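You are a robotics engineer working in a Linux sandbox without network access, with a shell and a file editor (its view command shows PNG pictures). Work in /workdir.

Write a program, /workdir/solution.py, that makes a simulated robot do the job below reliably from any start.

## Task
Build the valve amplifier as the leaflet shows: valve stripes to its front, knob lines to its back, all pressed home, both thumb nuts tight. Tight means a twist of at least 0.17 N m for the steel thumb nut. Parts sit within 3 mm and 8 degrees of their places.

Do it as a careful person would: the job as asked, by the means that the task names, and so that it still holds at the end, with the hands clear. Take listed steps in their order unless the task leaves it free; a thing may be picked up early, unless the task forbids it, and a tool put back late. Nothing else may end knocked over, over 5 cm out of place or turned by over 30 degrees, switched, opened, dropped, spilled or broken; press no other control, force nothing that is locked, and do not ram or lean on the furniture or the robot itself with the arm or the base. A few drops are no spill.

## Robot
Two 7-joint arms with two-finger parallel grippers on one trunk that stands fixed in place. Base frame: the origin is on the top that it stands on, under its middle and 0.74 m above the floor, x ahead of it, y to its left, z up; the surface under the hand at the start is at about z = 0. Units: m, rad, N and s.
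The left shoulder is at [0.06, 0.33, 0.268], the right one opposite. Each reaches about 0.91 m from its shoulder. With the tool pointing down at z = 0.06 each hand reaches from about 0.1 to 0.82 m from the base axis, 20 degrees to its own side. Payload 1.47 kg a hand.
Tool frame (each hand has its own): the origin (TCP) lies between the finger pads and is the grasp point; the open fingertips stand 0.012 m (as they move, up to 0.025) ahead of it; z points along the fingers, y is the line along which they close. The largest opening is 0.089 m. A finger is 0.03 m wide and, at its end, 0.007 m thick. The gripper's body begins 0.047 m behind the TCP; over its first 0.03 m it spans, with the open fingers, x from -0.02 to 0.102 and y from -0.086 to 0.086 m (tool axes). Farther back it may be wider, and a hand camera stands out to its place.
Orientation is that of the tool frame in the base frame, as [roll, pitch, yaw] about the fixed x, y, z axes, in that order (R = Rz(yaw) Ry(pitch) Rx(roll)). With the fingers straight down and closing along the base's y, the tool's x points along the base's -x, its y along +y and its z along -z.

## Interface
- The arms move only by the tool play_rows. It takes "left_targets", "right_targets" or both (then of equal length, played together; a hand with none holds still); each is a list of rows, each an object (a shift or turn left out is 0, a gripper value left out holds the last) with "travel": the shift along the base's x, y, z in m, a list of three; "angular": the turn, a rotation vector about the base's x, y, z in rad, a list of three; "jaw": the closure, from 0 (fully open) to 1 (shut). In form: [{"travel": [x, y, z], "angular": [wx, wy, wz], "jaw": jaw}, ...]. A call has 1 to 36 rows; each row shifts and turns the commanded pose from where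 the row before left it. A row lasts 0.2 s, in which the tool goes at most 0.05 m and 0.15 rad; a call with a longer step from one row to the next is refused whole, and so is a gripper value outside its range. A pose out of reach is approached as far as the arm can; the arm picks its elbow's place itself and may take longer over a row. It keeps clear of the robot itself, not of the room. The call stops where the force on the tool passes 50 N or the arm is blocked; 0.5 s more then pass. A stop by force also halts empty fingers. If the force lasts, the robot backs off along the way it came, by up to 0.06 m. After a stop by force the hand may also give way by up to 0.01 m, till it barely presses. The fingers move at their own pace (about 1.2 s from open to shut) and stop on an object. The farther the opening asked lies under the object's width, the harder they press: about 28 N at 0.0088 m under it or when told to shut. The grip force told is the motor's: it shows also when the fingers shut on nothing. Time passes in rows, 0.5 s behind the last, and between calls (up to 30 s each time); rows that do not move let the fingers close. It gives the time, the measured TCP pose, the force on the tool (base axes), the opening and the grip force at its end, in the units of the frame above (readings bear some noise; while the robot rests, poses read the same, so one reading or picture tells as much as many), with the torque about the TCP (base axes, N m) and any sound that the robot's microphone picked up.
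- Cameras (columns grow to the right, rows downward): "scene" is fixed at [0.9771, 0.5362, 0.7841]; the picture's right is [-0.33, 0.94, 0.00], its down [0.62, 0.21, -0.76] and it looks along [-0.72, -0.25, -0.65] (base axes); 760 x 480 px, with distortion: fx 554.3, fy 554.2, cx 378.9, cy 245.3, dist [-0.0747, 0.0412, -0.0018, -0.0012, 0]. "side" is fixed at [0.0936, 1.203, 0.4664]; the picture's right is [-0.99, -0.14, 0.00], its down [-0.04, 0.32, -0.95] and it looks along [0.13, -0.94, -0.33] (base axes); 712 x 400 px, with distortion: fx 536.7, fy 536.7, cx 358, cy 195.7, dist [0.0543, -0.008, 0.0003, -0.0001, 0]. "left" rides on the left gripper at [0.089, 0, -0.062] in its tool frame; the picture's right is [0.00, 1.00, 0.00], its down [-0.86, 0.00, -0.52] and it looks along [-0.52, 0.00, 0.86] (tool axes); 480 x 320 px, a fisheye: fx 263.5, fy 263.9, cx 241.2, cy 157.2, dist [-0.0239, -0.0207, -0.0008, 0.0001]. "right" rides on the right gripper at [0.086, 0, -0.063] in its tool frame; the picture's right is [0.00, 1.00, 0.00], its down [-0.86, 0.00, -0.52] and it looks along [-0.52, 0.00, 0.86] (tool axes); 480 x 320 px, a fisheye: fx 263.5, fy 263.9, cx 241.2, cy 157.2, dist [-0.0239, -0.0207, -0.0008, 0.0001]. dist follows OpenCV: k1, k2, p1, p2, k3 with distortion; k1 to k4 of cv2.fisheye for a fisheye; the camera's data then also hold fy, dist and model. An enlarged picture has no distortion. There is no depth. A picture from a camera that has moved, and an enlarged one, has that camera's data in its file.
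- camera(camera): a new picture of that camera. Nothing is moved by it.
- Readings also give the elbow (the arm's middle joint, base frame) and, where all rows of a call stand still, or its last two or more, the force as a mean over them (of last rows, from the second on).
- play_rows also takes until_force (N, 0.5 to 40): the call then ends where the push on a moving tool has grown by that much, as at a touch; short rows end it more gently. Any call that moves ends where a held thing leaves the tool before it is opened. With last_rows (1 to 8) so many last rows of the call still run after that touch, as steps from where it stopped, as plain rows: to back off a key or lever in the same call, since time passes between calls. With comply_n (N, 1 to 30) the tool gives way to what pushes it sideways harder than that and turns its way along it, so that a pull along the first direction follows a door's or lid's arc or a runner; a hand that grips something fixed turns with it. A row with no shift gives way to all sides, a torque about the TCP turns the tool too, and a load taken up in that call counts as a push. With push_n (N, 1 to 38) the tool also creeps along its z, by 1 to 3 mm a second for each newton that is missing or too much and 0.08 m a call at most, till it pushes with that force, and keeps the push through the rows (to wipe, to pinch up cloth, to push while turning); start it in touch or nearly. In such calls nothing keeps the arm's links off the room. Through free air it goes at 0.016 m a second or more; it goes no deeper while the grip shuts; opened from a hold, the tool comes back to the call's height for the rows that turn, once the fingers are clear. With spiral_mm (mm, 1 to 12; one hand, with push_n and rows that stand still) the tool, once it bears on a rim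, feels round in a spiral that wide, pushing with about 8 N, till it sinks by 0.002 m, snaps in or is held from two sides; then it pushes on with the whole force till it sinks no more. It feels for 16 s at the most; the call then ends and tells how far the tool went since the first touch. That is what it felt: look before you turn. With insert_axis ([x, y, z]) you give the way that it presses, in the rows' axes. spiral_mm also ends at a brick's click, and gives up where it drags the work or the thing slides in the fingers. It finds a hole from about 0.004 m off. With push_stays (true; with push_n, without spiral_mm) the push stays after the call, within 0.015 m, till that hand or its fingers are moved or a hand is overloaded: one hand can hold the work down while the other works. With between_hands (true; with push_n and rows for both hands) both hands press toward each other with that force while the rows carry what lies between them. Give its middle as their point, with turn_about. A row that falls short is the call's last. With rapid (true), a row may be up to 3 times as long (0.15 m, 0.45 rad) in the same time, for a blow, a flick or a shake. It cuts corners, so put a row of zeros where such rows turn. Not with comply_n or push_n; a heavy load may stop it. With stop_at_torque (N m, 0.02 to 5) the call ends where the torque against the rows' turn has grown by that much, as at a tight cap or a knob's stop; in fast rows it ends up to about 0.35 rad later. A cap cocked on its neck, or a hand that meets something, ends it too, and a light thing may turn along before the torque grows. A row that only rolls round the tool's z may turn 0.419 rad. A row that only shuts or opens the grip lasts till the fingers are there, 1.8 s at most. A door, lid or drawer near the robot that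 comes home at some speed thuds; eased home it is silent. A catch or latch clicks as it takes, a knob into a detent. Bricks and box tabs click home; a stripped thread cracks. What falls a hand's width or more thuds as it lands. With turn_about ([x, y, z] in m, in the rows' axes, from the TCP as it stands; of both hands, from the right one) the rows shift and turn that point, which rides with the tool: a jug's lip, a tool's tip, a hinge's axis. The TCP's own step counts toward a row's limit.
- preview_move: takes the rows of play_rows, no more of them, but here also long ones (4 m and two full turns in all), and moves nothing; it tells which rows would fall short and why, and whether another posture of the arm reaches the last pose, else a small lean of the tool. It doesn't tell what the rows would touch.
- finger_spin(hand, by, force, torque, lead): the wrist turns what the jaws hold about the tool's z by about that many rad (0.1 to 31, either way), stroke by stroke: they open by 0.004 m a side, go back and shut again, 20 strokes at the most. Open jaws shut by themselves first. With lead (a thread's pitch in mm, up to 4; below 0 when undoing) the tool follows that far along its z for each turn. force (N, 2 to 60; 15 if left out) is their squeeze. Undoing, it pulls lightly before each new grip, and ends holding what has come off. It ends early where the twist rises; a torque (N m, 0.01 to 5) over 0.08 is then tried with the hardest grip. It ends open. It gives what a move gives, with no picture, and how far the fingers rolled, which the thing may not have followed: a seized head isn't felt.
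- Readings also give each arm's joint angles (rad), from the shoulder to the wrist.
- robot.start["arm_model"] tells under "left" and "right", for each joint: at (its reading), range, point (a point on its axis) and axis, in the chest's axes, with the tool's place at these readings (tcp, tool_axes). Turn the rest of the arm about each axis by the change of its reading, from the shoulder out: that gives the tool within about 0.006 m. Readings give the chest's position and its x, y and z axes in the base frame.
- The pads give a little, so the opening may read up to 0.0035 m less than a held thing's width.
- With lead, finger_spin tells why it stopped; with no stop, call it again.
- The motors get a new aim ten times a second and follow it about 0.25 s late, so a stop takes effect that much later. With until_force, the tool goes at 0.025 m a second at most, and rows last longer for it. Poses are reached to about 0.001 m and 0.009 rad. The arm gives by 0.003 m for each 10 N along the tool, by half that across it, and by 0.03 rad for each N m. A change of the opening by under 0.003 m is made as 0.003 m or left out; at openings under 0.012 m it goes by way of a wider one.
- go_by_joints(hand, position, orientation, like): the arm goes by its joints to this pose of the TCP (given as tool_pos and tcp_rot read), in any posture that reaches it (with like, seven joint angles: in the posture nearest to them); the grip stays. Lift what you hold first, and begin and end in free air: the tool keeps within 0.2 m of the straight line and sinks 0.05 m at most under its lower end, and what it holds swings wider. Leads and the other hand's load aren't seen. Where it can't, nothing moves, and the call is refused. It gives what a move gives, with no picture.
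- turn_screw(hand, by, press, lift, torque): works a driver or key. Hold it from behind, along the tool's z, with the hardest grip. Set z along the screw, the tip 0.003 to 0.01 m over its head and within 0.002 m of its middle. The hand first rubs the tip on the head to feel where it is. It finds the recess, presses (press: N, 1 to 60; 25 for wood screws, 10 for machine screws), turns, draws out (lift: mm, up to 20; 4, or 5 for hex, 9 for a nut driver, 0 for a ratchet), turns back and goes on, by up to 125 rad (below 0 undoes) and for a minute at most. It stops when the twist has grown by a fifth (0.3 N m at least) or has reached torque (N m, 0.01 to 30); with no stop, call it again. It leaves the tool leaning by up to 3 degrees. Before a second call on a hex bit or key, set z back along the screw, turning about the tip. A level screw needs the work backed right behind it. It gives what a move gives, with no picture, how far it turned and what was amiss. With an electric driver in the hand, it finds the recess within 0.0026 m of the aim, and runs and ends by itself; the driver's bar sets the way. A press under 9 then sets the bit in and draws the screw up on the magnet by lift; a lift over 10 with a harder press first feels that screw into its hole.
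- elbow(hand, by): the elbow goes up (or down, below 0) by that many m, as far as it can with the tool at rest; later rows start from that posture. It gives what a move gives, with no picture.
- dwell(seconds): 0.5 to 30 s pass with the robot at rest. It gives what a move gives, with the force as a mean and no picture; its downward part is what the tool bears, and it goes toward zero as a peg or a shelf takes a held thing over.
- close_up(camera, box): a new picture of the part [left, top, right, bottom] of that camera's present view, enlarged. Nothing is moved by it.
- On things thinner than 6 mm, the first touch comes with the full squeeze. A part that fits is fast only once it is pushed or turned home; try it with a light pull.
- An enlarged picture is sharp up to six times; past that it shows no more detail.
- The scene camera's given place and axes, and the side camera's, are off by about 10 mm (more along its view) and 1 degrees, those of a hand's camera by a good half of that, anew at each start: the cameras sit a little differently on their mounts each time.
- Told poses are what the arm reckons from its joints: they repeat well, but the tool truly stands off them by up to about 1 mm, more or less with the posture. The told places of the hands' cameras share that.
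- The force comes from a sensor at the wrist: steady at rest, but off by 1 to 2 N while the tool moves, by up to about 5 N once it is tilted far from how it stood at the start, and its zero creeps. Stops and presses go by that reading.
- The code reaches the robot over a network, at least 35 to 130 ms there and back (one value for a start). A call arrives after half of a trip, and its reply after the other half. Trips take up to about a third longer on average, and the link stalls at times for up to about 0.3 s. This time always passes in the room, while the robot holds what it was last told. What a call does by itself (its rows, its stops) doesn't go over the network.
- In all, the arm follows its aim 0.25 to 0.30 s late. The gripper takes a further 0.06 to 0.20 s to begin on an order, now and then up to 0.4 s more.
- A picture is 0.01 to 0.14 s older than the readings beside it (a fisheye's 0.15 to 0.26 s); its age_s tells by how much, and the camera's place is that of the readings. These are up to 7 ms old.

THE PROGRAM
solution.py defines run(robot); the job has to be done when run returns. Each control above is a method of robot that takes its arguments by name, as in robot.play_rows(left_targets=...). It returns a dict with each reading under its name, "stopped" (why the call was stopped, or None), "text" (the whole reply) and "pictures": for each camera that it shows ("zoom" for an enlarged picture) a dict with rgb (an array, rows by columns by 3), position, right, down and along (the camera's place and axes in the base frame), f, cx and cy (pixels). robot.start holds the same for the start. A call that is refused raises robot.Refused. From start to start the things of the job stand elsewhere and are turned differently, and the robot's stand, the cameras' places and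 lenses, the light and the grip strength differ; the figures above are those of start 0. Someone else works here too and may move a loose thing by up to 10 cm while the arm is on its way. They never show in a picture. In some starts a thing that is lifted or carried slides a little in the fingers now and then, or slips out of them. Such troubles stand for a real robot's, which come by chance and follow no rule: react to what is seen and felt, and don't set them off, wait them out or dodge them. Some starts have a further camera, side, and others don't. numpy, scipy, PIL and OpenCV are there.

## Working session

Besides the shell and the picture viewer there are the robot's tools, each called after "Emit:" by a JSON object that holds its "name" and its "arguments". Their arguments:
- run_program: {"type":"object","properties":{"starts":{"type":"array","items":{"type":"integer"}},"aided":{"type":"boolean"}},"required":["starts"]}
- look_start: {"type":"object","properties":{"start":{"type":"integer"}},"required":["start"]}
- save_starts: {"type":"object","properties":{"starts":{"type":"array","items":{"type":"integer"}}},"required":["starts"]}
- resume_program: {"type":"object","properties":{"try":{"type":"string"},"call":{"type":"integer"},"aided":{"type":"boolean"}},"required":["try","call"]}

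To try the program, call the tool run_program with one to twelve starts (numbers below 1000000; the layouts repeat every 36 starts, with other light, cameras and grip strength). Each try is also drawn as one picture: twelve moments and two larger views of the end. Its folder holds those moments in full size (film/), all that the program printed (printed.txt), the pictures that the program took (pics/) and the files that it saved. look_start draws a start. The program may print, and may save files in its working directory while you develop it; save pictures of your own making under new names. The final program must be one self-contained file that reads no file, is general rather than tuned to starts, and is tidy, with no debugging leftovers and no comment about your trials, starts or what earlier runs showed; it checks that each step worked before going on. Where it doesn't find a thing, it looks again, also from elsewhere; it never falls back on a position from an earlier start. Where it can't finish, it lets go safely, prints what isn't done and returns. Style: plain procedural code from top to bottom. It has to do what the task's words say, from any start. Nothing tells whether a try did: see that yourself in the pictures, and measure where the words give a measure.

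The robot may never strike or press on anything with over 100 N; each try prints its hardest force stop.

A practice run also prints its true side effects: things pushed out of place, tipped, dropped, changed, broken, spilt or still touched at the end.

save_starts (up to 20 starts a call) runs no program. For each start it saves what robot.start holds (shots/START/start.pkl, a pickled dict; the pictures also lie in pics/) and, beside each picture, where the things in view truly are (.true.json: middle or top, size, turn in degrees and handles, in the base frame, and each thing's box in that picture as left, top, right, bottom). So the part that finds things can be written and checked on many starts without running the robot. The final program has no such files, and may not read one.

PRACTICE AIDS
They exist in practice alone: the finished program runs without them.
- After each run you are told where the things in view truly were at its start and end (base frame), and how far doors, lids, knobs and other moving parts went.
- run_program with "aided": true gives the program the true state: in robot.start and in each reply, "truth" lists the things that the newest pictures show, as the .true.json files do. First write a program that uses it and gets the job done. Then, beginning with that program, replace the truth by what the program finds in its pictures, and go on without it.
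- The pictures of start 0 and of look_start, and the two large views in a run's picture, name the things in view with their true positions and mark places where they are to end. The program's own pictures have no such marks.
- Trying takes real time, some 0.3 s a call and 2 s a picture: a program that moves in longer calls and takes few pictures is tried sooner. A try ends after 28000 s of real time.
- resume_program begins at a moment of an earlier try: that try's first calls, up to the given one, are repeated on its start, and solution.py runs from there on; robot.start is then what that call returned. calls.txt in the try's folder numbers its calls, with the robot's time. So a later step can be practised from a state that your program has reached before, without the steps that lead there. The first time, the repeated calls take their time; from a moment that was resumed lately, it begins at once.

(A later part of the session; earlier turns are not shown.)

```bash
cd /workdir && cat src/e_work.py | head -380
```

```text
# ---------------------------------------------------------------- picking up

CLEAR_MARK = 0.42
DETOUR = 30.0  # the cost of putting a part down elsewhere first


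def extent(part):
    """The two ends of the part's axis."""
    return place_of(part, [[0, 0, 0], [0, 0, PARTS[part["kind"]]["height"]]])


def close_look(hand, part, margin):
    kind = part["kind"]
    return zoom(hand, extent(part), PARTS[kind]["radius"] + (0.04 if kind == "guard" else margin))


def forget(part):
    S.loose = [t for t in S.loose if t is not part]
    S.last_seen[part["kind"]] = middle(part)


def examine(hand, part):
    """Brings what is known of a loose part up to date from close by."""
    kind, upright = part["kind"], is_upright(part)
    view = screened(close_look(hand, part, 0.018), part)
    if kind != "guard" and not part.get("examined"):
        seen = recognise(view, dict(part, level=lowest(part)))
        if is_proven(seen):
            part.update(seen, examined=True)
        if (part["kind"], is_upright(part)) != (kind, upright):
            raise Setback(f"the {kind} is not what it seemed from afar")
    tilt = 0.02 if upright else 0.1
    seen = locate(view, [part], 0.014, [0.002, 0.002, 0.004, tilt, tilt, max(tilt, 0.03)])
    if seen["score"] < CONVINCING - 0.04 or kind != "guard" and not (seen["proof"] > 0.19 and looks_right(view, seen)):
        forget(part)
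        S.barren.append(part)
        raise Setback(f"the {kind} is not where it was")
    level = min((0.0, BOARD + 0.001 * (kind in VALVES), DECK), key=lambda z: abs(z - seen["p"][2]))
    if upright and abs(level - seen["p"][2]) < 0.004:
        ray = middle(seen) - view["at"]
        seen = shifted(seen, ray * (level - seen["p"][2]) / ray[2])
    if apart(middle(seen), middle(part)) > 0.005:
        seen.update(bumps=[], marked=False)
    part.update(seen, examined=True)
    return view


def change_side(hand, part, tried):
    """Hovers over a part with the camera on a side that has not been tried."""
    kind, cloud = part["kind"], obstacles(part)
    tried.append(attitude(hand)[0])

    def hover(psi):
        return hold_pose(part, psi, 0.0) + UP * hover_height(kind), psi, 0.0, PARTS[kind]["width"] + 0.02

    psi = min(np.radians(np.arange(0, 360, 10)),
              key=lambda psi: awkwardness(hand, cloud, *hover(psi)) - 4 * min(abs(wrap(psi - np.array(tried))).min(), 2.1))
    travel(hand, *hover(psi))


def find_mark(hand, part):
    """Examines a loose part and learns how it is turned, going round it if its mark does not show."""
    tried = []
    for _ in range(4):
        view = examine(hand, part)
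        marked, contrast = read_mark(view, part)
        if contrast > CLEAR_MARK:
            part.update(R=marked["R"], marked=True)
        if part.get("marked"):
            return
        change_side(hand, part, tried)
    forget(part)
    raise Setback(f"the mark on the {part['kind']} does not show")


def hold_pose(part, psi, lean):
    """The TCP's place for holding an upright part."""
    p = part["p"] + UP * (PARTS[part["kind"]]["grip"] - PAD) - PAD * orient(psi, lean)[:, 2]
    return np.r_[p[:2], max(p[2], 0.027)]


def hover_height(kind):
    return max(0.045, PARTS[kind]["height"] - PARTS[kind]["grip"] + 0.05)


def blindness(hand, part, p, psi, lean, width):
    """The share of a part that the chassis and the fingers hide from a hand at this pose."""
    R = orient(psi, lean)
    screens = [(S.chassis, BOXES["chassis"]), (dict(p=p, R=R), finger_boxes(width))]
    return hidden(dict(camera_at(hand, p, R), screens=screens), place_of(part, HULLS[part["kind"]][::7])).mean()


def hold_cost(hand, cloud, part, psi, lean, width):
    """How awkward it is to hold an upright part like this, and to keep it in view."""
    p = hold_pose(part, psi, lean)
    view = dict(camera_at(hand, p, orient(psi, lean)), screens=[(S.chassis, BOXES["chassis"])])
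    return (awkwardness(hand, cloud[apart(cloud, p) < 0.22], p, psi, lean, width) + rebuff(part, p, psi, lean, width)
            + 2 * hidden(view, middle(part)[None])[0])


def choose_grasp(part, seat):
    """The cost, the hand, its headings at the part and at the seat, and its lean."""
    kind = part["kind"]
    goal, cloud, width = seated(kind, seat), obstacles(part), PARTS[kind]["width"]
    angles = np.radians(np.arange(0, 360, 10))
    pick_psi, seat_psi = heading(part["R"][:, 0]) + angles, heading(goal["R"][:, 0]) + angles
    rules = np.zeros((36, 36))
    if kind in MARKED:
        rules += 1000 * (1 - np.eye(36))
    if kind in VALVES:
        rules += 3 * np.maximum(0, abs(wrap(angles + np.pi / 2)) - 0.8)
    if kind == "guard":
        rules += 1000 * (np.arange(36) % 18 + np.arange(36)[:, None] % 18)
    options = []
    for lean, hand in product((0.0, -0.12, -0.24, 0.2, 0.4), S.calibrated):
        leaning = abs(lean) * (2 if kind == "knob" and lean < 0 else 12)
        if options and min(options)[0] < 1.5 + leaning:
            continue
        at_part, at_seat = (np.array([hold_cost(hand, cloud, t, psi, lean, width + spare) for psi in psis])
                            for t, psis, spare in ((part, pick_psi, 0.016), (goal, seat_psi, 0.008)))
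        winding = abs(wrist_turn(hand, part["p"], pick_psi)[:, None] - wrist_turn(hand, goal["p"], seat_psi))
        if apart(S.aim[hand][0], part["p"]) < 0.03:
            at_part += 0.3 * abs(wrap(pick_psi - attitude(hand)[0]))
        cost = rules + at_part[:, None] + np.minimum(at_seat, DETOUR) + 0.15 * winding
        i, j = np.unravel_index(cost.argmin(), cost.shape)
        options.append((cost[i, j] + leaning + 0.5 * (hand in S.parked), hand, pick_psi[i], seat_psi[j], lean))
    return min(options)


def pick_upright(part, seat):
    """Hovers over a part until its place and its mark are certain, and takes it as the seat needs it."""
    kind = part["kind"]
    cost, hand, psi, seat_psi, lean = choose_grasp(part, seat)
    for _ in range(5):
        if cost >= 100:
            return pick_toppled(part)
        spot = hold_pose(part, psi, lean)
        travel(hand, spot + UP * hover_height(kind), psi, lean, PARTS[kind]["width"] + 0.02)
        find_mark(hand, part) if kind in MARKED else examine(hand, part)
        viewer = hand
        cost, hand, psi, seat_psi, lean = choose_grasp(part, seat)
        same_view = hand == viewer and (kind not in VALVES or abs(wrap(psi - attitude(hand)[0])) < 0.6)
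        if cost < 100 and same_view and apart(spot, hold_pose(part, psi, lean)) < 0.008:
            part["R"] = turn(UP * (psi - seat_psi + heading(S.chassis["R"][:, 0])))
            return take(hand, part, hold_pose(part, psi, lean), psi, lean, PARTS[kind]["width"])
    raise Setback(f"the {kind} does not keep its place")


def take(hand, part, p, psi, lean, width):
    """Goes down round a part, grips it and lifts it."""
    kind = part["kind"]
    spread = best_spread(obstacles(), p, psi, lean, width)
    travel(hand, p + UP * hover_height(kind), psi, lean, spread)
    unloaded = upward_force(hand)
    part["bumps"] = part.get("bumps", []) + [fingertips(p, psi, lean, spread)]
    if feel_along(hand, p - S.aim[hand][0], 5, 0.004) and tool(hand)[0][2] > p[2] + 0.008:
        raise Setback(f"something is in the way of the fingers at the {kind}")
    set_fingers(hand, 0.0)
    if abs(opening(hand) - width) > (0.003 if is_upright(part) else 0.008):
        set_fingers(hand, max(width, opening(hand)) + 0.012)
        raise Setback(f"the fingers missed the {kind}")
    forget(part)
    p, R = tool(hand)
    load = thing(kind, (part["p"] - p) @ R, R.T @ part["R"], width=opening(hand), psi=psi, lean=lean, setbacks=0)
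    S.held[hand] = shifted(load, middle(load) * [0, -1, 0])
    S.vacated.append(part)
    S.barren = []
    if kind in VALVES and is_upright(part) and part["p"][2] < 0.03:
        note_cup(part["p"])
    for lift in (0.009, 0.018):
        rise(hand, p[2] + lift, 0.005)
        if is_stuck(hand, unloaded) and not work_loose(hand, unloaded):
            feel_along(hand, p - S.aim[hand][0], 6)
            S.loose.append(let_go(hand))
            raise Setback(f"the {kind} does not come loose")


def note_cup(p):
    S.cups = [cup for cup in S.cups if apart(cup["p"], p) > 0.02] + [thing("cup", p, np.eye(3))]


def is_stuck(hand, unloaded):
    """Whether the hand bears clearly more than its load weighs."""
    return unloaded - upward_force(hand) > (3.5 if S.held[hand]["kind"] == "guard" else 2.0)


def work_loose(hand, unloaded):
    """Rocks a part that sticks in its holder about its foot; tells whether that has freed it."""
    pivot = (carried(hand)["p"] + 0.01 * UP - tool(hand)[0]).tolist()
    for axis in np.eye(3)[[1, 1, 0, 0, 1, 1, 0, 0]]:
        rows = [{"angular": (0.1 * way * axis).tolist()} for way in (1, 1, -1, -1, -1, -1, 1, 1) * 4]
        play(hand, rows + [{}] * 3, turn_about=pivot)
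        if not is_stuck(hand, unloaded):
            return True
    return False


def holds_load(hand):
    return S.held[hand] is not None and abs(opening(hand) - S.held[hand]["width"]) < 0.005


def inspect_load(hand, mark=True):
    """Sees how the part sits between the fingers now, unless a post hides it."""
    if not holds_load(hand):
        raise Setback("the part has left the fingers")
    p, R = tool(hand)
    kind = S.held[hand]["kind"]
    for _ in range(3):
        expected = carried(hand)
        view = close_look(hand, expected, 0.01)
        if hidden(dict(view, screens=[(S.chassis, BOXES["chassis"][-2:])]), extent(expected)).any():
            break
        swung = [shifted(expected, 0, R[:, 1] * tilt) for tilt in (-0.15, 0.15, -0.3, 0.3)]
        slide, tilt = {"guard": (0.002, 0.015)}.get(kind, (0.0002, 0.15 * PARTS[kind]["height"] + 0.003))
        seen = track(view, expected, [0.001 + slide, slide, 0.0002, 0.002, 0.002, tilt], 0.02, swung, R.T[[0, 2, 1]])
        if seen["score"] < 0.2:
            raise Setback(f"the {kind} does not show between the fingers")
        if kind in MARKED and mark:
            marked, contrast = read_mark(view, seen, 0.5)
            seen = marked if contrast > CLEAR_MARK else seen
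        S.held[hand].update(p=(seen["p"] - p) @ R, R=R.T @ seen["R"])
        if np.linalg.norm(middle(seen) - middle(expected)) < 0.005:
            break


def let_go(hand, spare=0.009):
    part = carried(hand)
    set_fingers(hand, S.held[hand]["width"] + spare)
    S.held[hand] = None
    S.last_seen[part["kind"]] = middle(part)
    return part


# ---------------------------------------------------------------- standing up what has toppled

LEANS = (-0.6, -0.48, -0.34, -0.15, 0.0, 0.2, 0.45, 0.8, 1.0, 1.1)


def righting_lean(load):
    """The lean at which the hand holds its load upright."""
    return np.arctan2(load["R"][0, 2], -load["R"][2, 2])


def resting_places(kind):
    """Where parts have been and nothing is now: cups for valves, its rails for the guard, level ground for others."""
    def suits(part):
        return part["kind"] == kind if kind == "guard" else part["kind"] in ON_LEVEL_GROUND or not is_upright(part)

    places = [np.r_[middle(part)[:2], lowest(part)] for part in S.vacated if suits(part) and lowest(part) < 0.03]
    places = [cup["p"] for cup in S.cups] if kind in VALVES else places
    return [p for p in places if not is_taken(thing(kind, p, np.eye(3)))]


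def pose_for(load, place, psi, lean):
    """The TCP's place when the load rests at a place, and the load as it then rests."""
    R = orient(psi, lean)
    part = thing(load["kind"], R @ load["p"], R @ load["R"])
    p = place - np.r_[(part["p"] if is_upright(part) else middle(part))[:2], lowest(part)]
    return p, shifted(part, p)


def release_pose(load, place, psi):
    """The TCP, lean, fall and cost for leaving the load at a place, as upright as the hand can."""
    kind = load["kind"]
    lean = np.clip(righting_lean(load), -0.6, 1.25 if PARTS[kind]["height"] > 0.03 else 1.1)
    p, part = pose_for(load, place, psi, lean)
    fall = max(0.0, 0.002 - (p[2] - place[2]) - underside(lean, load["width"]))
    tilt = np.arccos(min(part["R"][2, 2], 1.0))
    topples = tilt > (0.12 if kind in VALVES else 0.25 if kind == "shield" else 9) or kind in VALVES and fall > 0
    return p + fall * UP, lean, fall, (40 if kind in VALVES else 4) * tilt + 200 * fall + 100 * topples


def ways_to_release(hand, load, cloud, places):
    """Costs, places and headings for leaving the load upright, the best first."""
    kind, ways = load["kind"], []
    for place, psi in product(places, load["psi"] + np.radians(np.arange(0, 1 if kind == "guard" else 360, 20))):
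        p, lean, _, cost = release_pose(load, place, psi)
        if kind not in VALVES:
            cost += 300 * max(0, PARTS[kind]["radius"] + 0.008 - apart(cloud, place).min())
            cost += 20 * max(0, apart(place, S.chassis["p"]) - 0.35)
        if cost < 100:
            cost += tilted_awkwardness(hand, cloud, p, psi, lean, load["width"] + 0.014)
        if cost < 100:
            ways.append((cost, place, psi))
    return sorted(ways, key=lambda way: way[0])


def toppled_holds(part):
    """Poses of the hand round a toppled part, each with the part as the hand would then hold it."""
    kind = part["kind"]
    height, width, floor = PARTS[kind]["height"], PARTS[kind]["width"], max(lowest(part), 0.0)
    stations = (0.033, 0.043) if kind == "shield" else (height / 2,)
    if kind in VALVES:
        stations = np.arange(0.018, height - 0.012, 0.007)
    twists = np.arange(0, 2 * np.pi, np.pi if abs(part["R"][2, 2]) < 0.95 else np.pi / 4)
    grips = list(product([part], stations, twists, [width]))
    if kind == "shield":
        grips += product([shifted(part, 0, part["R"][:, 1] * np.pi)], stations, twists, [width])
        grips += product([part], [height / 2], twists + np.pi / 2, [height])
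    holds = []
    for (end, along, twist, width), lean, x in product(grips, LEANS, (-0.007, 0.0, 0.007) if height < 0.03 else (0.0,)):
        psi = heading(part["R"][:, 2]) + twist
        R, point = orient(psi, lean), place_of(end, UP * along)
        p = point - R @ [x, 0, 0.01]
        p[2] = max(p[2], floor + 0.002 - underside(lean, width))
        across, _, ahead = (point - p) @ R
        if abs(across) < 0.009 and ahead < 0.02:
            holds.append((p, lean, thing(kind, (end["p"] - p) @ R, R.T @ end["R"], width=width, psi=psi)))
    return holds


def ranked_holds(hands, part, cloud, limit):
    """Costs, hands and holds for a toppled part, the best first; the second cost leaves out standing it up."""
    ranked = []
    for hand, (p, lean, load) in product(hands, toppled_holds(part)):
        standing = min(release_pose(load, np.zeros(3), 0.0)[3], DETOUR)
        if standing < limit:
            pose = (p, load["psi"], lean, best_spread(cloud, p, load["psi"], lean, load["width"]))
            cost = tilted_awkwardness(hand, cloud, *pose) + min(rebuff(part, *pose), 60) + 0.5 * (hand in S.parked)
            cost += (standing == DETOUR) * 2 * abs(lean) + 40 * max(0, abs(middle(load)[0]) - 0.012)
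            if apart(S.aim[hand][0], p) < 0.04:
                cost += 0.3 * np.hypot(wrap(load["psi"] - attitude(hand)[0]), lean - attitude(hand)[1])
            if cost < 100:
                ranked.append((cost + standing, cost, hand, p, lean, load))
    return sorted(ranked, key=lambda hold: hold[0])


def choose_toppled_hold(part):
    """The hand, its place and lean, and the load as it will be held."""
    kind, others = part["kind"], obstacles(part)
    places = resting_places(kind)
    if kind not in VALVES and lowest(part) < 0.03:
        places.append(np.r_[middle(part)[:2], lowest(part)])
    options = []
    for _, cost, hand, p, lean, load in ranked_holds(S.calibrated, part, obstacles(), 100)[:5]:
        ways = ways_to_release(hand, load, others, places)
        options.append((cost + (ways[0][0] if ways else DETOUR), hand, p, lean, load))
    if not options:
        forget(part)
        raise Setback(f"the hand cannot get round the {kind} as it lies")
    return min(options, key=lambda option: option[0])[1:]


def find_cups(view, part):
    """Notes the empty cups that stand beside a toppled part."""
    height, across = PARTS[part["kind"]]["height"], unit(np.cross(UP, part["R"][:, 2]))
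    for along, aside in product(np.arange(0, height + 0.015, 0.025), (-0.036, 0.036)):
        guess = thing("cup", (place_of(part, along * UP) + aside * across) * [1, 1, 0] + BOARD * UP, np.eye(3))
        cup = locate(view, [guess], 0.015, [0.002, 0.002, 0.0005, 0, 0, 0], 2)
        if cup["proof"] > CONVINCING:
            note_cup(cup["p"])


def size_up(hand, part, hover, psi, lean, width):
    """Learns how a toppled part lies from a picture between the fingers and one from the side."""
    travel(hand, hover, psi, lean, width)
    views = [examine(hand, part)]
    if part["kind"] in VALVES:
        find_cups(screened(zoom(hand, extent(part), 0.05)), part)
    cloud = obstacles()
    asides = [(hover + orient(psi) @ [0, y, -up], psi, lean, 0.0) for up in (0.0, 0.04) for y in (-0.055, 0.055)]
    cost, aside = min(((tilted_awkwardness(hand, cloud, *pose) + 10 * blindness(hand, part, *pose) + pose[0][2], pose)
                       for pose in asides), key=lambda option: option[0])
    if cost < 20 and succeeds(travel, hand, *aside):
        views.append(screened(close_look(hand, part, 0.018), part))
    part.update(triangulated(views, part))


def pick_toppled(part):
    """Takes a toppled part, if it can with the hand leaning so that the opposite lean stands it up."""
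    hand, p, lean, load = choose_toppled_hold(part)
    for _ in range(4):
        size_up(hand, part, p + UP * hover_height(part["kind"]), load["psi"], lean, load["width"] + 0.02)
        viewer, spot = hand, p
        hand, p, lean, load = choose_toppled_hold(part)
        if hand == viewer and apart(p, spot) < 0.03 and abs(wrap(load["psi"] - attitude(hand)[0])) < 0.3:
            part.update(p=p + orient(load["psi"], lean) @ load["p"], R=orient(load["psi"], lean) @ load["R"])
            return take(hand, part, p, load["psi"], lean, load["width"])
```

```bash
cd /workdir && cat src/e_work.py | tail -n +381
```

```text
    raise Setback(f"the {part['kind']} does not lie still")


def lay_down(hand):
    """Lays a load that cannot be stood up as it is held where the hand gets round it better."""
    load, cloud = S.held[hand], obstacles()
    lean, ways = load["lean"], []
    for place, psi in product(resting_places("shield"), np.radians(np.arange(0, 360, 30))):
        p, part = pose_for(load, place, psi, lean)
        if clearance(cloud, p, psi, lean, load["width"] + 0.016, load) > 0.006:
            ways.append((tilted_awkwardness(hand, cloud, p, psi, lean, load["width"] + 0.016), p, psi, part))
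    options = []
    for cost, p, psi, part in sorted(ways, key=lambda way: way[0])[:30]:
        holds = ranked_holds(S.calibrated, part, cloud, DETOUR)
        options.append((cost + (holds[0][0] if holds else DETOUR), p, psi))
        if options[-1][0] < 1:
            break
    cost, p, psi = min(options, key=lambda option: option[0], default=(100, None, None))
    if cost >= 100:
        raise Setback(f"there is no place to put the {load['kind']} down")
    travel(hand, p + 0.03 * UP, psi, lean)
    feel_along(hand, -0.038 * UP, 3)
    if not holds_load(hand):
        raise Setback("the part has left the fingers")
    S.loose.append(let_go(hand, 0.016))
    rise(hand, p[2] + 0.06, 0.012)


def put_down(hand):
    """Leaves the load standing on a free place, to be taken again from above."""
    kind = S.held[hand]["kind"]
    for _, place, psi in ways_to_release(hand, S.held[hand], obstacles(), resting_places(kind))[:4]:
        p, lean, _, _ = release_pose(S.held[hand], place, psi)
        if succeeds(travel, hand, p + 0.04 * UP - 0.035 * compass(psi) * (kind in VALVES), psi, lean):
            break
    else:
        return lay_down(hand)
    if kind in VALVES:
        cup = thing("cup", place, np.eye(3))
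        view = zoom(hand, place + 0.012 * UP, 0.03)
        view["screens"].append((carried(hand), BOXES[kind]))
        cup = locate(screened(view), [cup], 0.012, [0.002, 0.002, 0.0005, 0, 0, 0])
        place = np.r_[cup["p"][:2], place[2]] if cup["score"] > CONVINCING else place
    inspect_load(hand, False)
    p, lean, fall, cost = release_pose(S.held[hand], place, psi)
    if cost >= 100:
        raise Setback(f"the {kind} has swung in the fingers")
    move(hand, [(p + 0.04 * UP, psi, lean), (p + 0.018 * UP, psi, lean)], 0.015)
    feel_along(hand, -UP * (0.018 if fall else 0.024), 3, 0.0015)
    if kind in VALVES and not sinks_to(hand, place[2]):
        raise Setback(f"the {kind} does not go into the cup")
    part = let_go(hand, 0.016)
    S.loose.append(thing(kind, np.r_[part["p"][:2], place[2]], turn(UP * heading(part["R"][:, 0]))))
    rise(hand, p[2] + 0.06, 0.012)


# ---------------------------------------------------------------- fitting

def carry_pose(hand, seat, lift=0.0):
    """The pose that holds the load upright over its seat, and turned as the leaflet shows it."""
    load = S.held[hand]
    lean = righting_lean(load)
    psi = heading(S.chassis["R"][:, 0]) - heading(orient(0.0, lean) @ load["R"][:, 0])
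    return place_of(S.chassis, seat) + lift * UP - orient(psi, lean) @ load["p"], psi, lean


def can_be_fitted(hand, seat):
    """Whether the load can go onto its seat the way it is held."""
    kind = S.held[hand]["kind"]
    p, psi, lean = carry_pose(hand, seat)
    return (not is_tilted(lean) and is_upright(S.vacated[-1]) and S.held[hand]["setbacks"] < 3
            and awkwardness(hand, obstacles(), p, psi, lean, PARTS[kind]["width"] + 0.004) < 20)


def recheck_chassis(hand, spot):
    """The chassis as a picture of the part of it round a spot shows it."""
    view = screened(zoom(hand, spot, 0.055))
    if S.held[hand]:
        view["screens"].append((carried(hand), BOXES[S.held[hand]["kind"]]))
    seen = track(view, S.chassis, [0.0005, 0.0005, 0, 0, 0, 0.002], 0.006)
    return seen if seen["score"] > CONVINCING else None


def refind_chassis():
    view = look_at(place_of(S.chassis, [[-0.16, 0, DECK], [0.16, 0, DECK]]), 0.08)
    guesses = [shifted(S.chassis, 0, UP * yaw) for yaw in np.arange(-0.5, 0.51, 0.05)]
    spread = [0.003, 0.003, 0, 0, 0, 0.02]
    seen = best_of([track(screened(view), S.chassis, spread, 0.02), locate(view, guesses, 0.1, spread, 8)])
    if seen["score"] < CONVINCING - 0.04:
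        raise Setback("the chassis does not show")
    S.chassis = seen


def aim_at_stud(hand, seat):
    stud = thing("stud", place_of(S.chassis, [*seat[:2], GUARD_TOP]), np.eye(3))
    view = zoom(hand, stud["p"] + 0.006 * UP, 0.015)
    view["screens"].append((carried(hand), BOXES["nut"]))
    seen = locate(view, [stud], 0.004, [0.002, 0.002, 0, 0, 0, 0])
    if seen["score"] > CONVINCING:
        S.chassis = shifted(S.chassis, seen["p"] - stud["p"])


def is_down(hand, level):
    """Whether the load's foot is at this level rather than on the rim over it."""
    return abs(carried(hand)["p"][2] - level) < 0.4 * min(PARTS[S.held[hand]["kind"]]["entry"], 0.013)


def sinks_to(hand, level):
    """Eases the load from a rim down to a level, feeling for the hole if need be."""
    for _ in range(3):
        height = carried(hand)["p"][2] - level
        if height > 0.002:
            feel_along(hand, -UP * (height + 0.006), 9, max(0.001, height / 20))
        if is_down(hand, level) or height < 0 or not holds_load(hand):
            break
        play(hand, [{}] * 8, push_n=8, spiral_mm=4, insert_axis=[0, 0, -1])
    return is_down(hand, level) and holds_load(hand)


def lower_onto(hand, seat):
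    """Brings the load over its seat, lines it up by sight and lowers it by touch."""
    kind = S.held[hand]["kind"]
    entry = PARTS[kind]["entry"]
    for _ in range(4):
        hover = carry_pose(hand, seat, entry + 0.02)
        travel(hand, *hover)
        inspect_load(hand)
        if not can_be_fitted(hand, seat):
            raise Setback("the part has shifted too far in the fingers")
        chassis = recheck_chassis(hand, place_of(S.chassis, seat) + UP * entry)
        if chassis is None:
            refind_chassis()
            continue
        S.chassis = chassis if kind != "guard" else S.chassis
        if kind == "nut":
            aim_at_stud(hand, seat)
        if np.linalg.norm(carry_pose(hand, seat, entry + 0.02)[0] - hover[0]) < 0.005:
            break
    else:
        raise Setback("the part cannot be lined up with its seat")
    move(hand, [carry_pose(hand, seat, entry + 0.004)], 0.008)
    touched = feel_along(hand, -UP * (entry + 0.012), 3, 0.0015)
    if not is_down(hand, seat[2]):
        inspect_load(hand)
    beside = apart(carried(hand)["p"], place_of(S.chassis, seat)) > 0.003
    if beside or not touched or not sinks_to(hand, seat[2]):
        raise Setback("the part does not go down onto its seat")


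def straighten(hand, seat):
    """Centres the entered part and turns its mark right."""
    for _ in range(3):
        inspect_load(hand)
        p, psi, lean = carry_pose(hand, seat)
        here, skew = S.aim[hand][0], abs(wrap(psi - attitude(hand)[0]))
        if skew > 0.03 or apart(p, here) > 0.001:
            move(hand, [(np.r_[p[:2], here[2]], psi, lean)], 0.004)
        if skew < 0.06:
            return


def press_home(hand, seat):
    """Pushes until the part is heard to snap in."""
    kind = S.held[hand]["kind"]
    for force in (25, 30, 35):
        if S.snapped:
            return
        if kind in MARKED:
            straighten(hand, seat)
        play(hand, [{}] * 8, push_n=force, insert_axis=[0, 0, -1])
        if not S.snapped:
            regrip(hand, seat)
    if not S.snapped:
        raise Setback("the part does not snap in")


def regrip(hand, seat):
    """Lets the entered part right itself, and takes hold of it squarely again."""
    load, (psi, lean) = S.held[hand], attitude(hand)
    part = let_go(hand, 0.008)
    part = thing(part["kind"], np.r_[place_of(S.chassis, seat)[:2], part["p"][2]], turn(UP * heading(part["R"][:, 0])))
    move(hand, [(hold_pose(part, psi, lean), psi, lean)], 0.004)
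    set_fingers(hand, 0.0)
    p, R = tool(hand)
    S.held[hand] = dict(load, p=(part["p"] - p) @ R, R=R.T @ part["R"])


def tighten(hand, seat):
    """Spins the nut down until the wrist feels the twist, and sees that it has come down."""
    let_go(hand)
    centre, home = place_of(S.chassis, seat), (*seat[:2], GUARD_TOP + 0.0005)
    for spins in range(7):
        move(hand, [(np.r_[centre[:2], 0.196], attitude(hand)[0], 0.0)], 0.008)
        reply = act("finger_spin", hand=hand, by=31, force=15, torque=0.25, lead=1.0)
        S.aim[hand] = tool(hand)
        if reply["stopped"] or spins > 2:
            nut = inspect_seat(hand, "nut", home)
            if nut["score"] < CONVINCING:
                raise Setback("the nut is not on its stud")
            if "torque" in (reply["stopped"] or "") and nut["p"][2] < home[2] + 0.004:
                return
    S.loose.append(nut)
    raise Setback("the nut does not come tight")


def inspect_seat(hand, kind, seat):
    """The part as it shows on its seat once the hand is off it."""
    rise(hand, seat[2] + PARTS[kind]["height"] + 0.05, 0.02)
    rest(hand)
    if kind in SNAPPING:
        S.chassis = recheck_chassis(hand, place_of(S.chassis, seat)) or S.chassis
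    goal = seated(kind, seat)
    view = screened(close_look(hand, goal, 0.02), S.chassis)
    seen = track(view, goal, [0.001, 0.001, 0.002, 0.02, 0.02, 0.01], 0.006)
    marked, contrast = read_mark(view, seen, 0.6) if kind in MARKED else (seen, 0.0)
    return dict(marked, marked=True) if contrast > CLEAR_MARK else seen


def check_mark(hand, kind, seat):
    """Looks whether the line or stripe of a part that is home points the right way."""
    tried = []
    for _ in range(3):
        seen = inspect_seat(hand, kind, seat)
        if seen.get("marked"):
            if abs(wrap(heading(seen["R"][:, 0]) - heading(S.chassis["R"][:, 0]))) > np.radians(8):
                S.faults.append(f"the mark on a {kind} is askew")
            return
        change_side(hand, seated(kind, seat), tried)
    print(f"The mark on the {kind} does not show.")


def fit_load(hand, seat):
    """Puts the load in its place, makes it fast and checks the result."""
    kind = S.held[hand]["kind"]
    S.snapped = False
    try:
        lower_onto(hand, seat)
        if kind in SNAPPING:
            press_home(hand, seat)
    except Setback:
        if not (S.snapped and kind in SNAPPING):
            raise
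    if kind == "nut":
        return tighten(hand, seat)
    if S.held[hand]:
        let_go(hand)
    if kind in MARKED:
        return succeeds(check_mark, hand, kind, seat)
    seen = inspect_seat(hand, kind, seat)
    if kind in SNAPPING:
        return
    if seen["score"] < CONVINCING:
        raise Setback(f"the {kind} does not show on its seat")
    ends = [[-0.145, 0, 0], [0.145, 0, 0]] if kind == "guard" else [[0, 0, 0]]
    if abs(place_of(seen, ends)[:, 2] - seat[2]).max() > 0.005:
        S.loose.append(seen)
        raise Setback(f"the {kind} is not down on its seat")


# ---------------------------------------------------------------- the job

def next_part(kind):
    """The part of this kind to use next; one that stands comes first."""
    if missing(kind):
        search_for(kind)
    parts = [t for t in S.loose if t["kind"] == kind]
    if not parts:
        raise Setback(f"no {kind} is to be found")
    return min(parts, key=lambda t: apart(t["p"], S.chassis["p"]) + (not is_upright(t)))


def recover():
    """After a setback: notes what the hands still hold and lifts them clear."""
    for hand in HANDS:
        S.aim[hand] = tool(hand)
        if S.held[hand] and not holds_load(hand):
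            let_go(hand)
        elif S.held[hand]:
            S.held[hand]["setbacks"] += 1
        if hand not in S.parked:
            rise(hand, S.aim[hand][0][2] + 0.02, 0.005)
            rise(hand, 0.25)


def carry_out(name, kind, seat):
    for _ in range(16):
        try:
            hand = next((h for h in HANDS if S.held[h]), None)
            if hand is None:
                part = next_part(kind)
                pick_upright(part, seat) if is_upright(part) else pick_toppled(part)
            elif can_be_fitted(hand, seat):
                return fit_load(hand, seat)
            else:
                put_down(hand) if S.held[hand]["setbacks"] < 6 else lay_down(hand)
        except Setback as setback:
            print(f"{name}: {setback}")
            recover()
    raise Setback(f"the {name} would not go on")


def run(robot):
    begin(robot)
    try:
        survey()
        for step in STEPS:
            carry_out(*step)
            S.fitted.append(step)
    except Setback as setback:
        print("Stopped:", setback)
    for hand in HANDS:
        for leave in (put_down, lay_down):
            if S.held[hand]:
                succeeds(leave, hand)
    for hand in HANDS:
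        succeeds(park, hand)
    undone = S.faults + [name for name, _, _ in STEPS[len(S.fitted):]]
    print("Not done: " + ", ".join(undone) if undone else "The amplifier is built.")
```

```bash
cd /workdir && cat k7.py; echo ------; cat k12.py; echo -----; cat k11.py; echo ----; cat off.py; cat data.py; cat ed.py
```

```text
from off import *
boot('c_shapes','d_find','e_work')
D=pickle.load(open('k5.pkl','rb'))
n=0;t0=time.time();last=None
for v,k,c,tilt,yaw in D[int(sys.argv[1])::2]:
    if v['run']!=last: begin(Fake(v['run'])); last=v['run']
    v=restore(v)
    if hidden(v,c[None])[0]: continue
    S.loose=[t for t in S.loose if np.linalg.norm(middle(t)-c)>.02]
    level=.005
    s=recognise(screened(v),dict(rested(k,np.eye(3),level),level=level,p=np.r_[c[:2],c[2]-PARTS[k]['height']/2]))
    t=np.degrees(np.arccos(np.clip(s['R'][2,2],-1,1))); n+=1
    if k=='shield': t,tilt=min(t,180-t),min(tilt,180-tilt)
    bad=s['kind']!=k or abs(t-tilt)>15 or not is_proven(s)
    if bad: print(v['run'][-3:],v['call'],v['stack'][-1][:4],k,'true',tilt,'->',s['kind'],'%.0f %.2f/%.2f'%(t,s['score'],s['proof']),((middle(s)-c)*1000).round(),'BAD'*bool(bad))
print(n,(time.time()-t0)/n)
------
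from off import *
boot('c_shapes','d_find','e_work')
def knurling(view, part):
    angles = heading(local(part, view["at"])) + np.linspace(-1.0, 1.0, 40)
    ridges = strokes(polar(angles[:, None], 0.0122, np.array([0.008, 0.011, 0.014])).reshape(-1, 3), UP)
    return responses(view, *in_picture(view, part, ridges), np.array([-1., 0, 1])).max(1).mean()
D=pickle.load(open('k11_0.pkl','rb'))+pickle.load(open('k11_1.pkl','rb'))
rows=[]
for v,s,t in D:
    if s['kind']!='nut' or s['proof']<.15: 
        if t: print('lost',v['run'][-3:],v['call'],s['kind'],'%.2f/%.2f'%(s['score'],s['proof']))
        continue
    tilt=np.degrees(np.arccos(np.clip(s['R'][2,2],-1,1)))
    good=t is not None and abs(tilt-t['tilt'])<20 and np.linalg.norm(middle(s)-t['centre'])<.009
    e=unit(local(s,v['at'])); rows.append((2*good+(t is not None and not good),knurling(v,s),s['score'],s['proof'],np.degrees(np.arccos(abs(e[2]))),tilt,v['run'][-3:],v['call'],v['stack'][-1][:4]))
for g in(2,1,0):
    r=sorted(x for x in rows if x[0]==g); print('class',g,len(r),np.quantile([x[1] for x in r],[0,.05,.25,.5,.75,.95,1]).round(2))
    for x in (r[:14] if g==2 else r[-14:]): print('   knurl %.2f sc %.2f/%.2f view %.0f tilt %.0f'%x[1:6],*x[6:])
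-----
from off import *
import os,re
boot('c_shapes','d_find','e_work')
out=[]
runs=sorted(glob.glob('runs/02[456]_start*'))+sorted(glob.glob('runs/023_start1[67]*'))
for d in runs[int(sys.argv[1])::2]:
    run=os.path.basename(d); begin(Fake(run))
    want={}
    for l in open(d+'/log.txt'):
        m=re.match(r'\[\d+s c(\d+)\] RECOGNISE (\w+) (T?) \S+ (\[.*?\]) -> (\w+) sc (\S+)/(\S+) at (\[.*?\])',l)
        if m and m.group(5)=='nut' and float(m.group(7))>.17: want[int(m.group(1))]=np.array(eval(m.group(8)))
        m=re.match(r'\[\d+s c(\d+)\] PRINT .*the nut is not where',l)
        if m: want[int(m.group(1))]=None
    for v in load(run,lambda d:d['call'] in want and d['stack'][-1] in('look_at','examine')):
        v=restore(v); c=want[v['call']]
        if c is None:
            ray=v['axes'][:,2]; c=v['at']+ray*(0.02-v['at'][2])/ray[2]
        level=.005 if c[2]<.04 else DECK
        s=recognise(screened(dict(v)) if v['stack'][-1]=='look_at' else v,dict(rested('nut',np.eye(3),level),level=level,p=np.r_[c[:2],c[2]-.0085]))
        T=[t for t in v['truth'] if t['name']=='steel thumb nut' and np.linalg.norm(np.array(t['centre'])-c)<.02]
        v['cache']={}; v.pop('state')
        out.append((v,s,T[0] if T else None))
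pickle.dump(out,open(f'k11_{sys.argv[1]}.pkl','wb')); print(len(out))
----
"""offline harness: exec the sources, give helpers"""
import sys, time
from data import *
def boot(*files):
    G = sys.modules['__main__'].__dict__
    for f in ('a_core', 'b_vision') + files: exec(compile(open(f'/workdir/src/{f}.py').read(), f, 'exec'), G)
    src = open('/workdir/src/aided.py').read(); exec(src[:src.index('def absorb')], G)
    G['log'] = print
    return G
class Fake:
    class Refused(Exception): pass
    def __init__(s, run): s.start = start(run)
def draw(view, parts, G=None, col=(0, 255, 0), img=None):
    G = sys.modules['__main__'].__dict__
    img = view['rgb'].copy() if img is None else img
    for p in parts:
        e = G['visible_edges'](view, p)
        if len(e):
            for u, v in G['project'](view, G['place_of'](p, e[:, 0])): img[int(round(v)), int(round(u))] = col
    return img
def prep(v, T=None):
    G = sys.modules['__main__'].__dict__
    v['cache'] = {}
    if 'opening' in v: v['screens'] = [(v['tool'], G['finger_boxes'](v['opening']))]
    return G['retrimmed'](v, T[v['run'], v['hand']]) if T else v
RUNS = [f'015_start{s}' for s in (36, 38, 39, 42, 43, 51, 52, 55, 57, 60, 62, 70)]

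RUNS2 = [f'017_start{s}' for s in (72, 74, 75, 77, 78, 88)]
def restore(v):
    S = sys.modules['__main__'].S
    st = v['state']; S.trim = dict(st['trim'])
    for k in ('chassis', 'leaflet', 'loose', 'fitted', 'held', 'vacated', 'calibrated', 'cups'): setattr(S, k, st.get(k, []))
    return prep(v)
import pickle, glob, cv2, numpy as np
def load(run, pred=None):
    out = []
    with open(f'/workdir/runs/{run}/pics.pkl', 'rb') as f:
        while True:
            try: d = pickle.load(f)
            except Exception: break
            if pred is None or pred(d):
                d['rgb'] = cv2.imdecode(d['rgb'], 1); d['run'] = run; out.append(d)
    return out
def start(run): return pickle.load(open(f'/workdir/runs/{run}/start.pkl', 'rb'))
def sheet(imgs, cols, w, out='/workdir/v/a.png', labels=None):
    T = []
    for i, im in enumerate(imgs):
        im = cv2.resize(im, (w, int(round(w * im.shape[0] / im.shape[1]))), interpolation=cv2.INTER_AREA if im.shape[1] > w else cv2.INTER_CUBIC)
        if labels is not None:
            im = im.copy()
            for j, l in enumerate(str(labels[i]).split('\n')):
                cv2.putText(im, l, (2, 11 + 12 * j), 0, .38, (0, 0, 0), 3); cv2.putText(im, l, (2, 11 + 12 * j), 0, .38, (255, 255, 0), 1)
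        T.append(im)
    h = max(t.shape[0] for t in T); rows = (len(T) + cols - 1) // cols
    M = np.zeros((rows * h, cols * w, 3), np.uint8)
    for i, t in enumerate(T): M[i // cols * h:i // cols * h + t.shape[0], i % cols * w:i % cols * w + w] = t
    cv2.imwrite(out, M[..., ::-1])
class F:
    def __init__(s,name): s.path='/workdir/src/'+name+'.py'; s.t=open(s.path).read()
    def rep(s,a,b):
        assert s.t.count(a)==1,(a,s.t.count(a)); s.t=s.t.replace(a,b); open(s.path,'w').write(s.t); return s
    def fn(s,name,new):
        import re
        m=re.search(r'^def '+name+r'\(.*?(?=^\S(?<!\))|\Z)',s.t,re.S|re.M); a=m.start()
        m2=re.compile(r'\n\n\n(?=\S)|\Z').search(s.t,a); tail=s.t[m2.start():]
        s.t=s.t[:a]+new.strip('\n')+(tail if tail else '\n') if new else s.t[:a]+tail[3:]
        open(s.path,'w').write(s.t); return s
```

```bash
cd /workdir && cat src/a_core.py | head -330
```

```text
"""Builds the valve amplifier in the leaflet's order, guided by the hand cameras and by touch."""
from itertools import product
from types import SimpleNamespace

import cv2
import numpy as np
from scipy.optimize import least_squares
from scipy.spatial.distance import cdist
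from scipy.spatial.transform import Rotation

HANDS = ("left", "right")
UP = np.array([0.0, 0.0, 1.0])
OPEN = 0.0889
HIGH = 0.32  # a hand at this height is over everything
WRIST = 0.247  # from the TCP back to the wrist
PAD = 0.018  # from the TCP on to where the pads bear on a part

# The chassis frame lies on the table under the middle socket, x along the sockets, y to the back.
# A part's frame lies in the middle of its foot, z along its axis, and ends parallel to the chassis.
DECK = 0.052
SOCKET_TOP = 0.065
SOCKETS = (-0.104, -0.052, 0.0, 0.052, 0.104)
FRONT_ROW = -0.062
DIALS = (-0.105, -0.052, 0.001)
PILOT = 0.078
MAINS = 0.13
POSTS = (-0.145, 0.145)
GUARD_TOP = 0.1575
POST_TOP = 0.169
TRANSFORMERS = (((-0.107, 0.046, DECK), (-0.033, 0.095, 0.105)), ((0.024, 0.046, DECK), (0.112, 0.095, 0.105)))
BOARD = 0.009
LEAFLET_SLOPE = 1.1

# height, radius: outer size; width: between the fingers; grip: the TCP's height over the foot;
# entry: how far over its seat the part first meets the chassis.
PARTS = {
    "knob": dict(height=0.018, radius=0.0135, width=0.0215, grip=0.029, entry=0.012),
    "cap": dict(height=0.018, radius=0.0105, width=0.0207, grip=0.0275, entry=0.010),
    "short": dict(height=0.074, radius=0.016, width=0.0281, grip=0.068, entry=0.013),
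    "tall": dict(height=0.090, radius=0.016, width=0.0293, grip=0.078, entry=0.013),
    "fat": dict(height=0.096, radius=0.019, width=0.037, grip=0.078, entry=0.013),
    "shield": dict(height=0.066, radius=0.0195, width=0.0384, grip=0.054, entry=0.076),
    "guard": dict(height=0.012, radius=0.022, width=0.0441, grip=0.019, entry=0.015),
    "nut": dict(height=0.017, radius=0.0125, width=0.0246, grip=0.029, entry=0.006),
}
VALVES = ("short", "tall", "fat")
MARKED = VALVES + ("knob",)
SNAPPING = MARKED + ("cap",)
ON_LEVEL_GROUND = ("knob", "cap", "shield")

STEPS = (
    ("GAIN knob", "knob", (DIALS[0], FRONT_ROW, 0.055)),
    ("TONE knob", "knob", (DIALS[1], FRONT_ROW, 0.055)),
    ("VOLUME knob", "knob", (DIALS[2], FRONT_ROW, 0.055)),
    ("lamp cap", "cap", (PILOT, FRONT_ROW, 0.055)),
    ("first short valve", "short", (SOCKETS[0], 0.0, 0.053)),
    ("second short valve", "short", (SOCKETS[1], 0.0, 0.053)),
    ("first shield", "shield", (SOCKETS[0], 0.0, DECK)),
    ("second shield", "shield", (SOCKETS[1], 0.0, DECK)),
    ("first tall valve", "tall", (SOCKETS[2], 0.0, 0.053)),
    ("second tall valve", "tall", (SOCKETS[3], 0.0, 0.053)),
    ("fat valve", "fat", (SOCKETS[4], 0.0, 0.053)),
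    ("valve guard", "guard", (0.0, 0.0, 0.155)),
    ("left thumb nut", "nut", (POSTS[0], 0.0, 0.164)),
    ("right thumb nut", "nut", (POSTS[1], 0.0, 0.164)),
)

S = SimpleNamespace()


class Setback(Exception):
    """A step did not go as planned and has to be begun again."""


# ---------------------------------------------------------------- geometry

def wrap(angle):
    return (angle + np.pi) % (2 * np.pi) - np.pi


def turn(vector):
    return Rotation.from_rotvec(vector).as_matrix()


def unit(v):
    return v / (np.linalg.norm(v, axis=-1, keepdims=True) + 1e-12)


def heading(v):
    return np.arctan2(v[1], v[0])


def compass(angle):
    return np.array([np.cos(angle), np.sin(angle), 0.0])


def orient(psi, lean=0.0):
    """Tool axes with the fingers down and the camera toward psi; a lean above 0 lifts the camera."""
    return turn(UP * psi) @ np.diag([1.0, -1.0, -1.0]) @ turn([0.0, lean, 0.0])


def thing(kind, p, R, **more):
    return dict(kind=kind, p=np.array(p, float), R=np.array(R, float), **more)


def place_of(frame, local):
    return frame["p"] + np.asarray(local) @ frame["R"].T


def local(frame, points):
    return (points - frame["p"]) @ frame["R"]


def middle(part):
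    return place_of(part, UP * PARTS[part["kind"]]["height"] / 2) if part["kind"] in PARTS else part["p"]


def is_upright(part):
    return (abs(part["R"][2, 2]) if part["kind"] == "shield" else part["R"][2, 2]) > 0.97


def apart(a, b):
    return np.linalg.norm((a - b)[..., :2], axis=-1)


# ---------------------------------------------------------------- the arms

def begin(robot):
    S.robot, S.now = robot, robot.start
    S.arms = robot.start["arm_model"]
    S.chest = np.array(robot.start["chest position"])
    S.shoulder = {h: S.chest + S.arms[h]["point"][0] for h in HANDS}
    S.aim = {h: tool(h) for h in HANDS}
    S.lens, S.mount, S.trim = {}, {}, {}
    for hand in HANDS:
        picture = robot.start["pictures"][hand]
        p, R = tool(hand)
        S.lens[hand] = picture
        S.mount[hand] = ((picture["position"] - p) @ R, R.T @ axes_of(picture))
        S.trim[hand] = np.zeros(6)
    S.calibrated, S.parked = [], set()
    S.chassis = S.leaflet = None
    S.loose, S.fitted, S.vacated, S.cups, S.barren, S.faults = [], [], [], [], [], []
    S.held = {h: None for h in HANDS}
    S.first_views, S.last_seen = {}, {}
    S.snapped = False


def act(control, **arguments):
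    try:
        reply = getattr(S.robot, control)(**arguments)
    except S.robot.Refused as refusal:
        raise Setback(f"{control} was refused: {refusal}")
    if "left_tool_pos" in reply:
        S.now = reply
    S.snapped |= any(line.startswith("heard") and "snap" in line for line in reply["text"].split("\n"))
    return reply


def tool(hand):
    return (np.array(S.now[hand + "_tool_pos"]),
            Rotation.from_euler("xyz", S.now[hand + "_tcp_rot"]).as_matrix())


def opening(hand):
    return S.now[hand + "_gripper_width"]


def upward_force(hand):
    return S.now[hand + "_wrist_force"][2]


def carried(hand):
    """The hand's load, in the base frame."""
    p, R = tool(hand)
    load = S.held[hand]
    return thing(load["kind"], p + R @ load["p"], R @ load["R"])


def side(hand):
    return 1.0 if hand == "left" else -1.0


def other(hand):
    return HANDS[1 - HANDS.index(hand)]


def bearing(hand, p):
    return heading(p - S.shoulder[hand])


def wrist_turn(hand, p, psi):
    return wrap(psi - bearing(hand, p))


def attitude(hand):
    """The present heading, counted on as the wrist is wound, and the present lean."""
    p, R = S.aim[hand]
    psi = heading(R[:, 1]) + np.pi / 2
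    lean = np.arctan2(R[:, 2] @ compass(psi), -R[2, 2])
    wound = bearing(hand, p) + side(hand) * S.now[hand + "_joint angles"][6] * (not is_tilted(lean))
    return wound + wrap(psi - wound), lean


def is_tilted(lean):
    return not -0.3 < lean < 0.5


def forward(hand, q):
    """The TCP, the tool's axes, the Jacobian and the joints' places at these joint angles."""
    arm = S.arms[hand]
    R, shift, axes, points = np.eye(3), S.chest, [], []
    for axis, point, change in zip(np.array(arm["axis"]), np.array(arm["point"]), q - arm["at"]):
        axes.append(R @ axis)
        points.append(R @ point + shift)
        joint = turn(axis * change)
        shift, R = shift + R @ (point - joint @ point), R @ joint
    p = R @ arm["tcp"] + shift
    jacobian = np.vstack([np.cross(axes, p - points).T, np.transpose(axes)])
    return p, R @ np.array(arm["tool_axes"]).T, jacobian, np.array(points)


def posture(hand, p, psi, lean):
    """Joint angles for a pose with the elbow up, and whether they reach it."""
    q = np.array([-side(hand) * bearing(hand, p), 0, 0, 1.5, 0, 1.5, side(hand) * wrist_turn(hand, p, psi)])
    low, high = np.array(S.arms[hand]["range"]).T
    goal = orient(psi, lean)
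    for _ in range(40):
        at, R, jacobian, _ = forward(hand, q)
        miss = np.r_[p - at, Rotation.from_matrix(goal @ R.T).as_rotvec()]
        if np.linalg.norm(miss) < 1e-3:
            return q, True
        jacobian[:, 2] *= 0.2
        step = jacobian.T @ np.linalg.solve(jacobian @ jacobian.T + 1e-4 * np.eye(6), miss) * [1, 1, 0.2, 1, 1, 1, 1]
        q = np.clip(q + step * min(1.0, 0.4 / abs(step).max()), low + 0.05, high - 0.05)
    return q, False


def play(hand, rows, **options):
    """Plays rows and keeps track of the commanded pose."""
    p, R = S.aim[hand]
    for row in rows:
        p, R = p + row.get("travel", 0.0), turn(row.get("angular", np.zeros(3))) @ R
    reply = act("play_rows", **{hand + "_targets": rows}, **options)
    at, axes = tool(hand)
    astray = np.linalg.norm(at - p) > 0.0025 or Rotation.from_matrix(axes @ R.T).magnitude() > 0.02
    S.aim[hand] = (at, axes) if reply["stopped"] or astray or "push_n" in options else (p, R)
    return reply


def closure(width):
    return float(np.clip(1 - width / OPEN, 0, 1))


def set_fingers(hand, width):
    return play(hand, [{"jaw": closure(width)}])


def rest(hand, rows=2):
    return play(hand, [{}] * rows)


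def poses_between(hand, start, goals, pace):
    """Poses, one a row, from start through the goals (p, psi, lean), easing in and out of each leg."""
    p0, psi0, lean0 = start
    poses = []
    for p, psi, lean in goals:
        psi = bearing(hand, p) + wrist_turn(hand, p, psi)
        span = max(np.linalg.norm(p - p0) / pace, np.hypot(psi - psi0, lean - lean0) / 0.14)
        count = int(np.ceil(span + min(span, 1.0)))
        steps = np.minimum(np.minimum(np.arange(count) + 1, count - np.arange(count)), 2)
        for s in np.cumsum(steps) / max(steps.sum(), 1):
            poses.append((p0 + s * (p - p0), psi0 + s * (psi - psi0), lean0 + s * (lean - lean0)))
        p0, psi0, lean0 = p, psi, lean
    return poses


def rows_through(hand, poses):
    p0, R0 = S.aim[hand]
    rows = []
    for p, psi, lean in poses:
        R = orient(psi, lean)
        angular = Rotation.from_matrix(R @ R0.T).as_rotvec()
        parts = int(max(np.linalg.norm(p - p0) / 0.0499, np.linalg.norm(angular) / 0.1499)) + 1
        rows += [{"travel": ((p - p0) / parts).tolist(), "angular": (angular / parts).tolist()}] * parts
        p0, R0 = p, R
    return rows


def move(hand, goals, pace=0.045, width=None, settle=True):
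    """Moves along straight legs and makes sure of the arrival."""
    S.parked.discard(hand)
    p, psi, lean = goals[-1]
    for _ in range(2):
        rows = rows_through(hand, poses_between(hand, (S.aim[hand][0], *attitude(hand)), goals, pace))
        rows += [{}] * (2 if settle or not rows else 0)
        if width is not None:
            rows[0] = dict(rows[0], jaw=closure(width))
        for first in range(0, len(rows), 36):
            reply = play(hand, rows[first:first + 36])
            if reply["stopped"] or "out of reach" in reply["text"]:
                raise Setback(f"the {hand} hand could not go on: {reply['stopped'] or 'out of reach'}")
        at, R = tool(hand)
        if np.linalg.norm(at - p) < 0.003 and Rotation.from_matrix(R @ orient(psi, lean).T).magnitude() < 0.03:
            return
        goals = goals[-1:]
    raise Setback(f"the {hand} hand fell short")


def rise(hand, height, pace=0.045):
    gap = height - S.aim[hand][0][2]
    if gap > 0.001:
        count = min(int(gap / pace) + 1, 36)
        if play(hand, [{"travel": [0.0, 0.0, float(gap / count)]}] * count)["stopped"]:
            raise Setback(f"the {hand} hand could not rise: {S.now['stopped']}")


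def feel_along(hand, shift, force=3.0, step=0.002):
    """Moves until it touches something; tells whether it did."""
    count = int(np.clip(np.ceil(np.linalg.norm(shift) / step), 1, 36))
    return bool(play(hand, [{"travel": (shift / count).tolist()}] * count, until_force=force)["stopped"])


def by_joints(hand, p, psi, lean):
    """Tries to go high above the table by the joints, which also sets the elbow upright."""
    goal = dict(position=[float(v) for v in p], like=posture(hand, p, psi, lean)[0].tolist(),
                orientation=Rotation.from_matrix(orient(psi, lean)).as_euler("xyz").tolist())
    for height in (HIGH - 0.02, HIGH, HIGH + 0.02):
        rise(hand, height)
        try:
```

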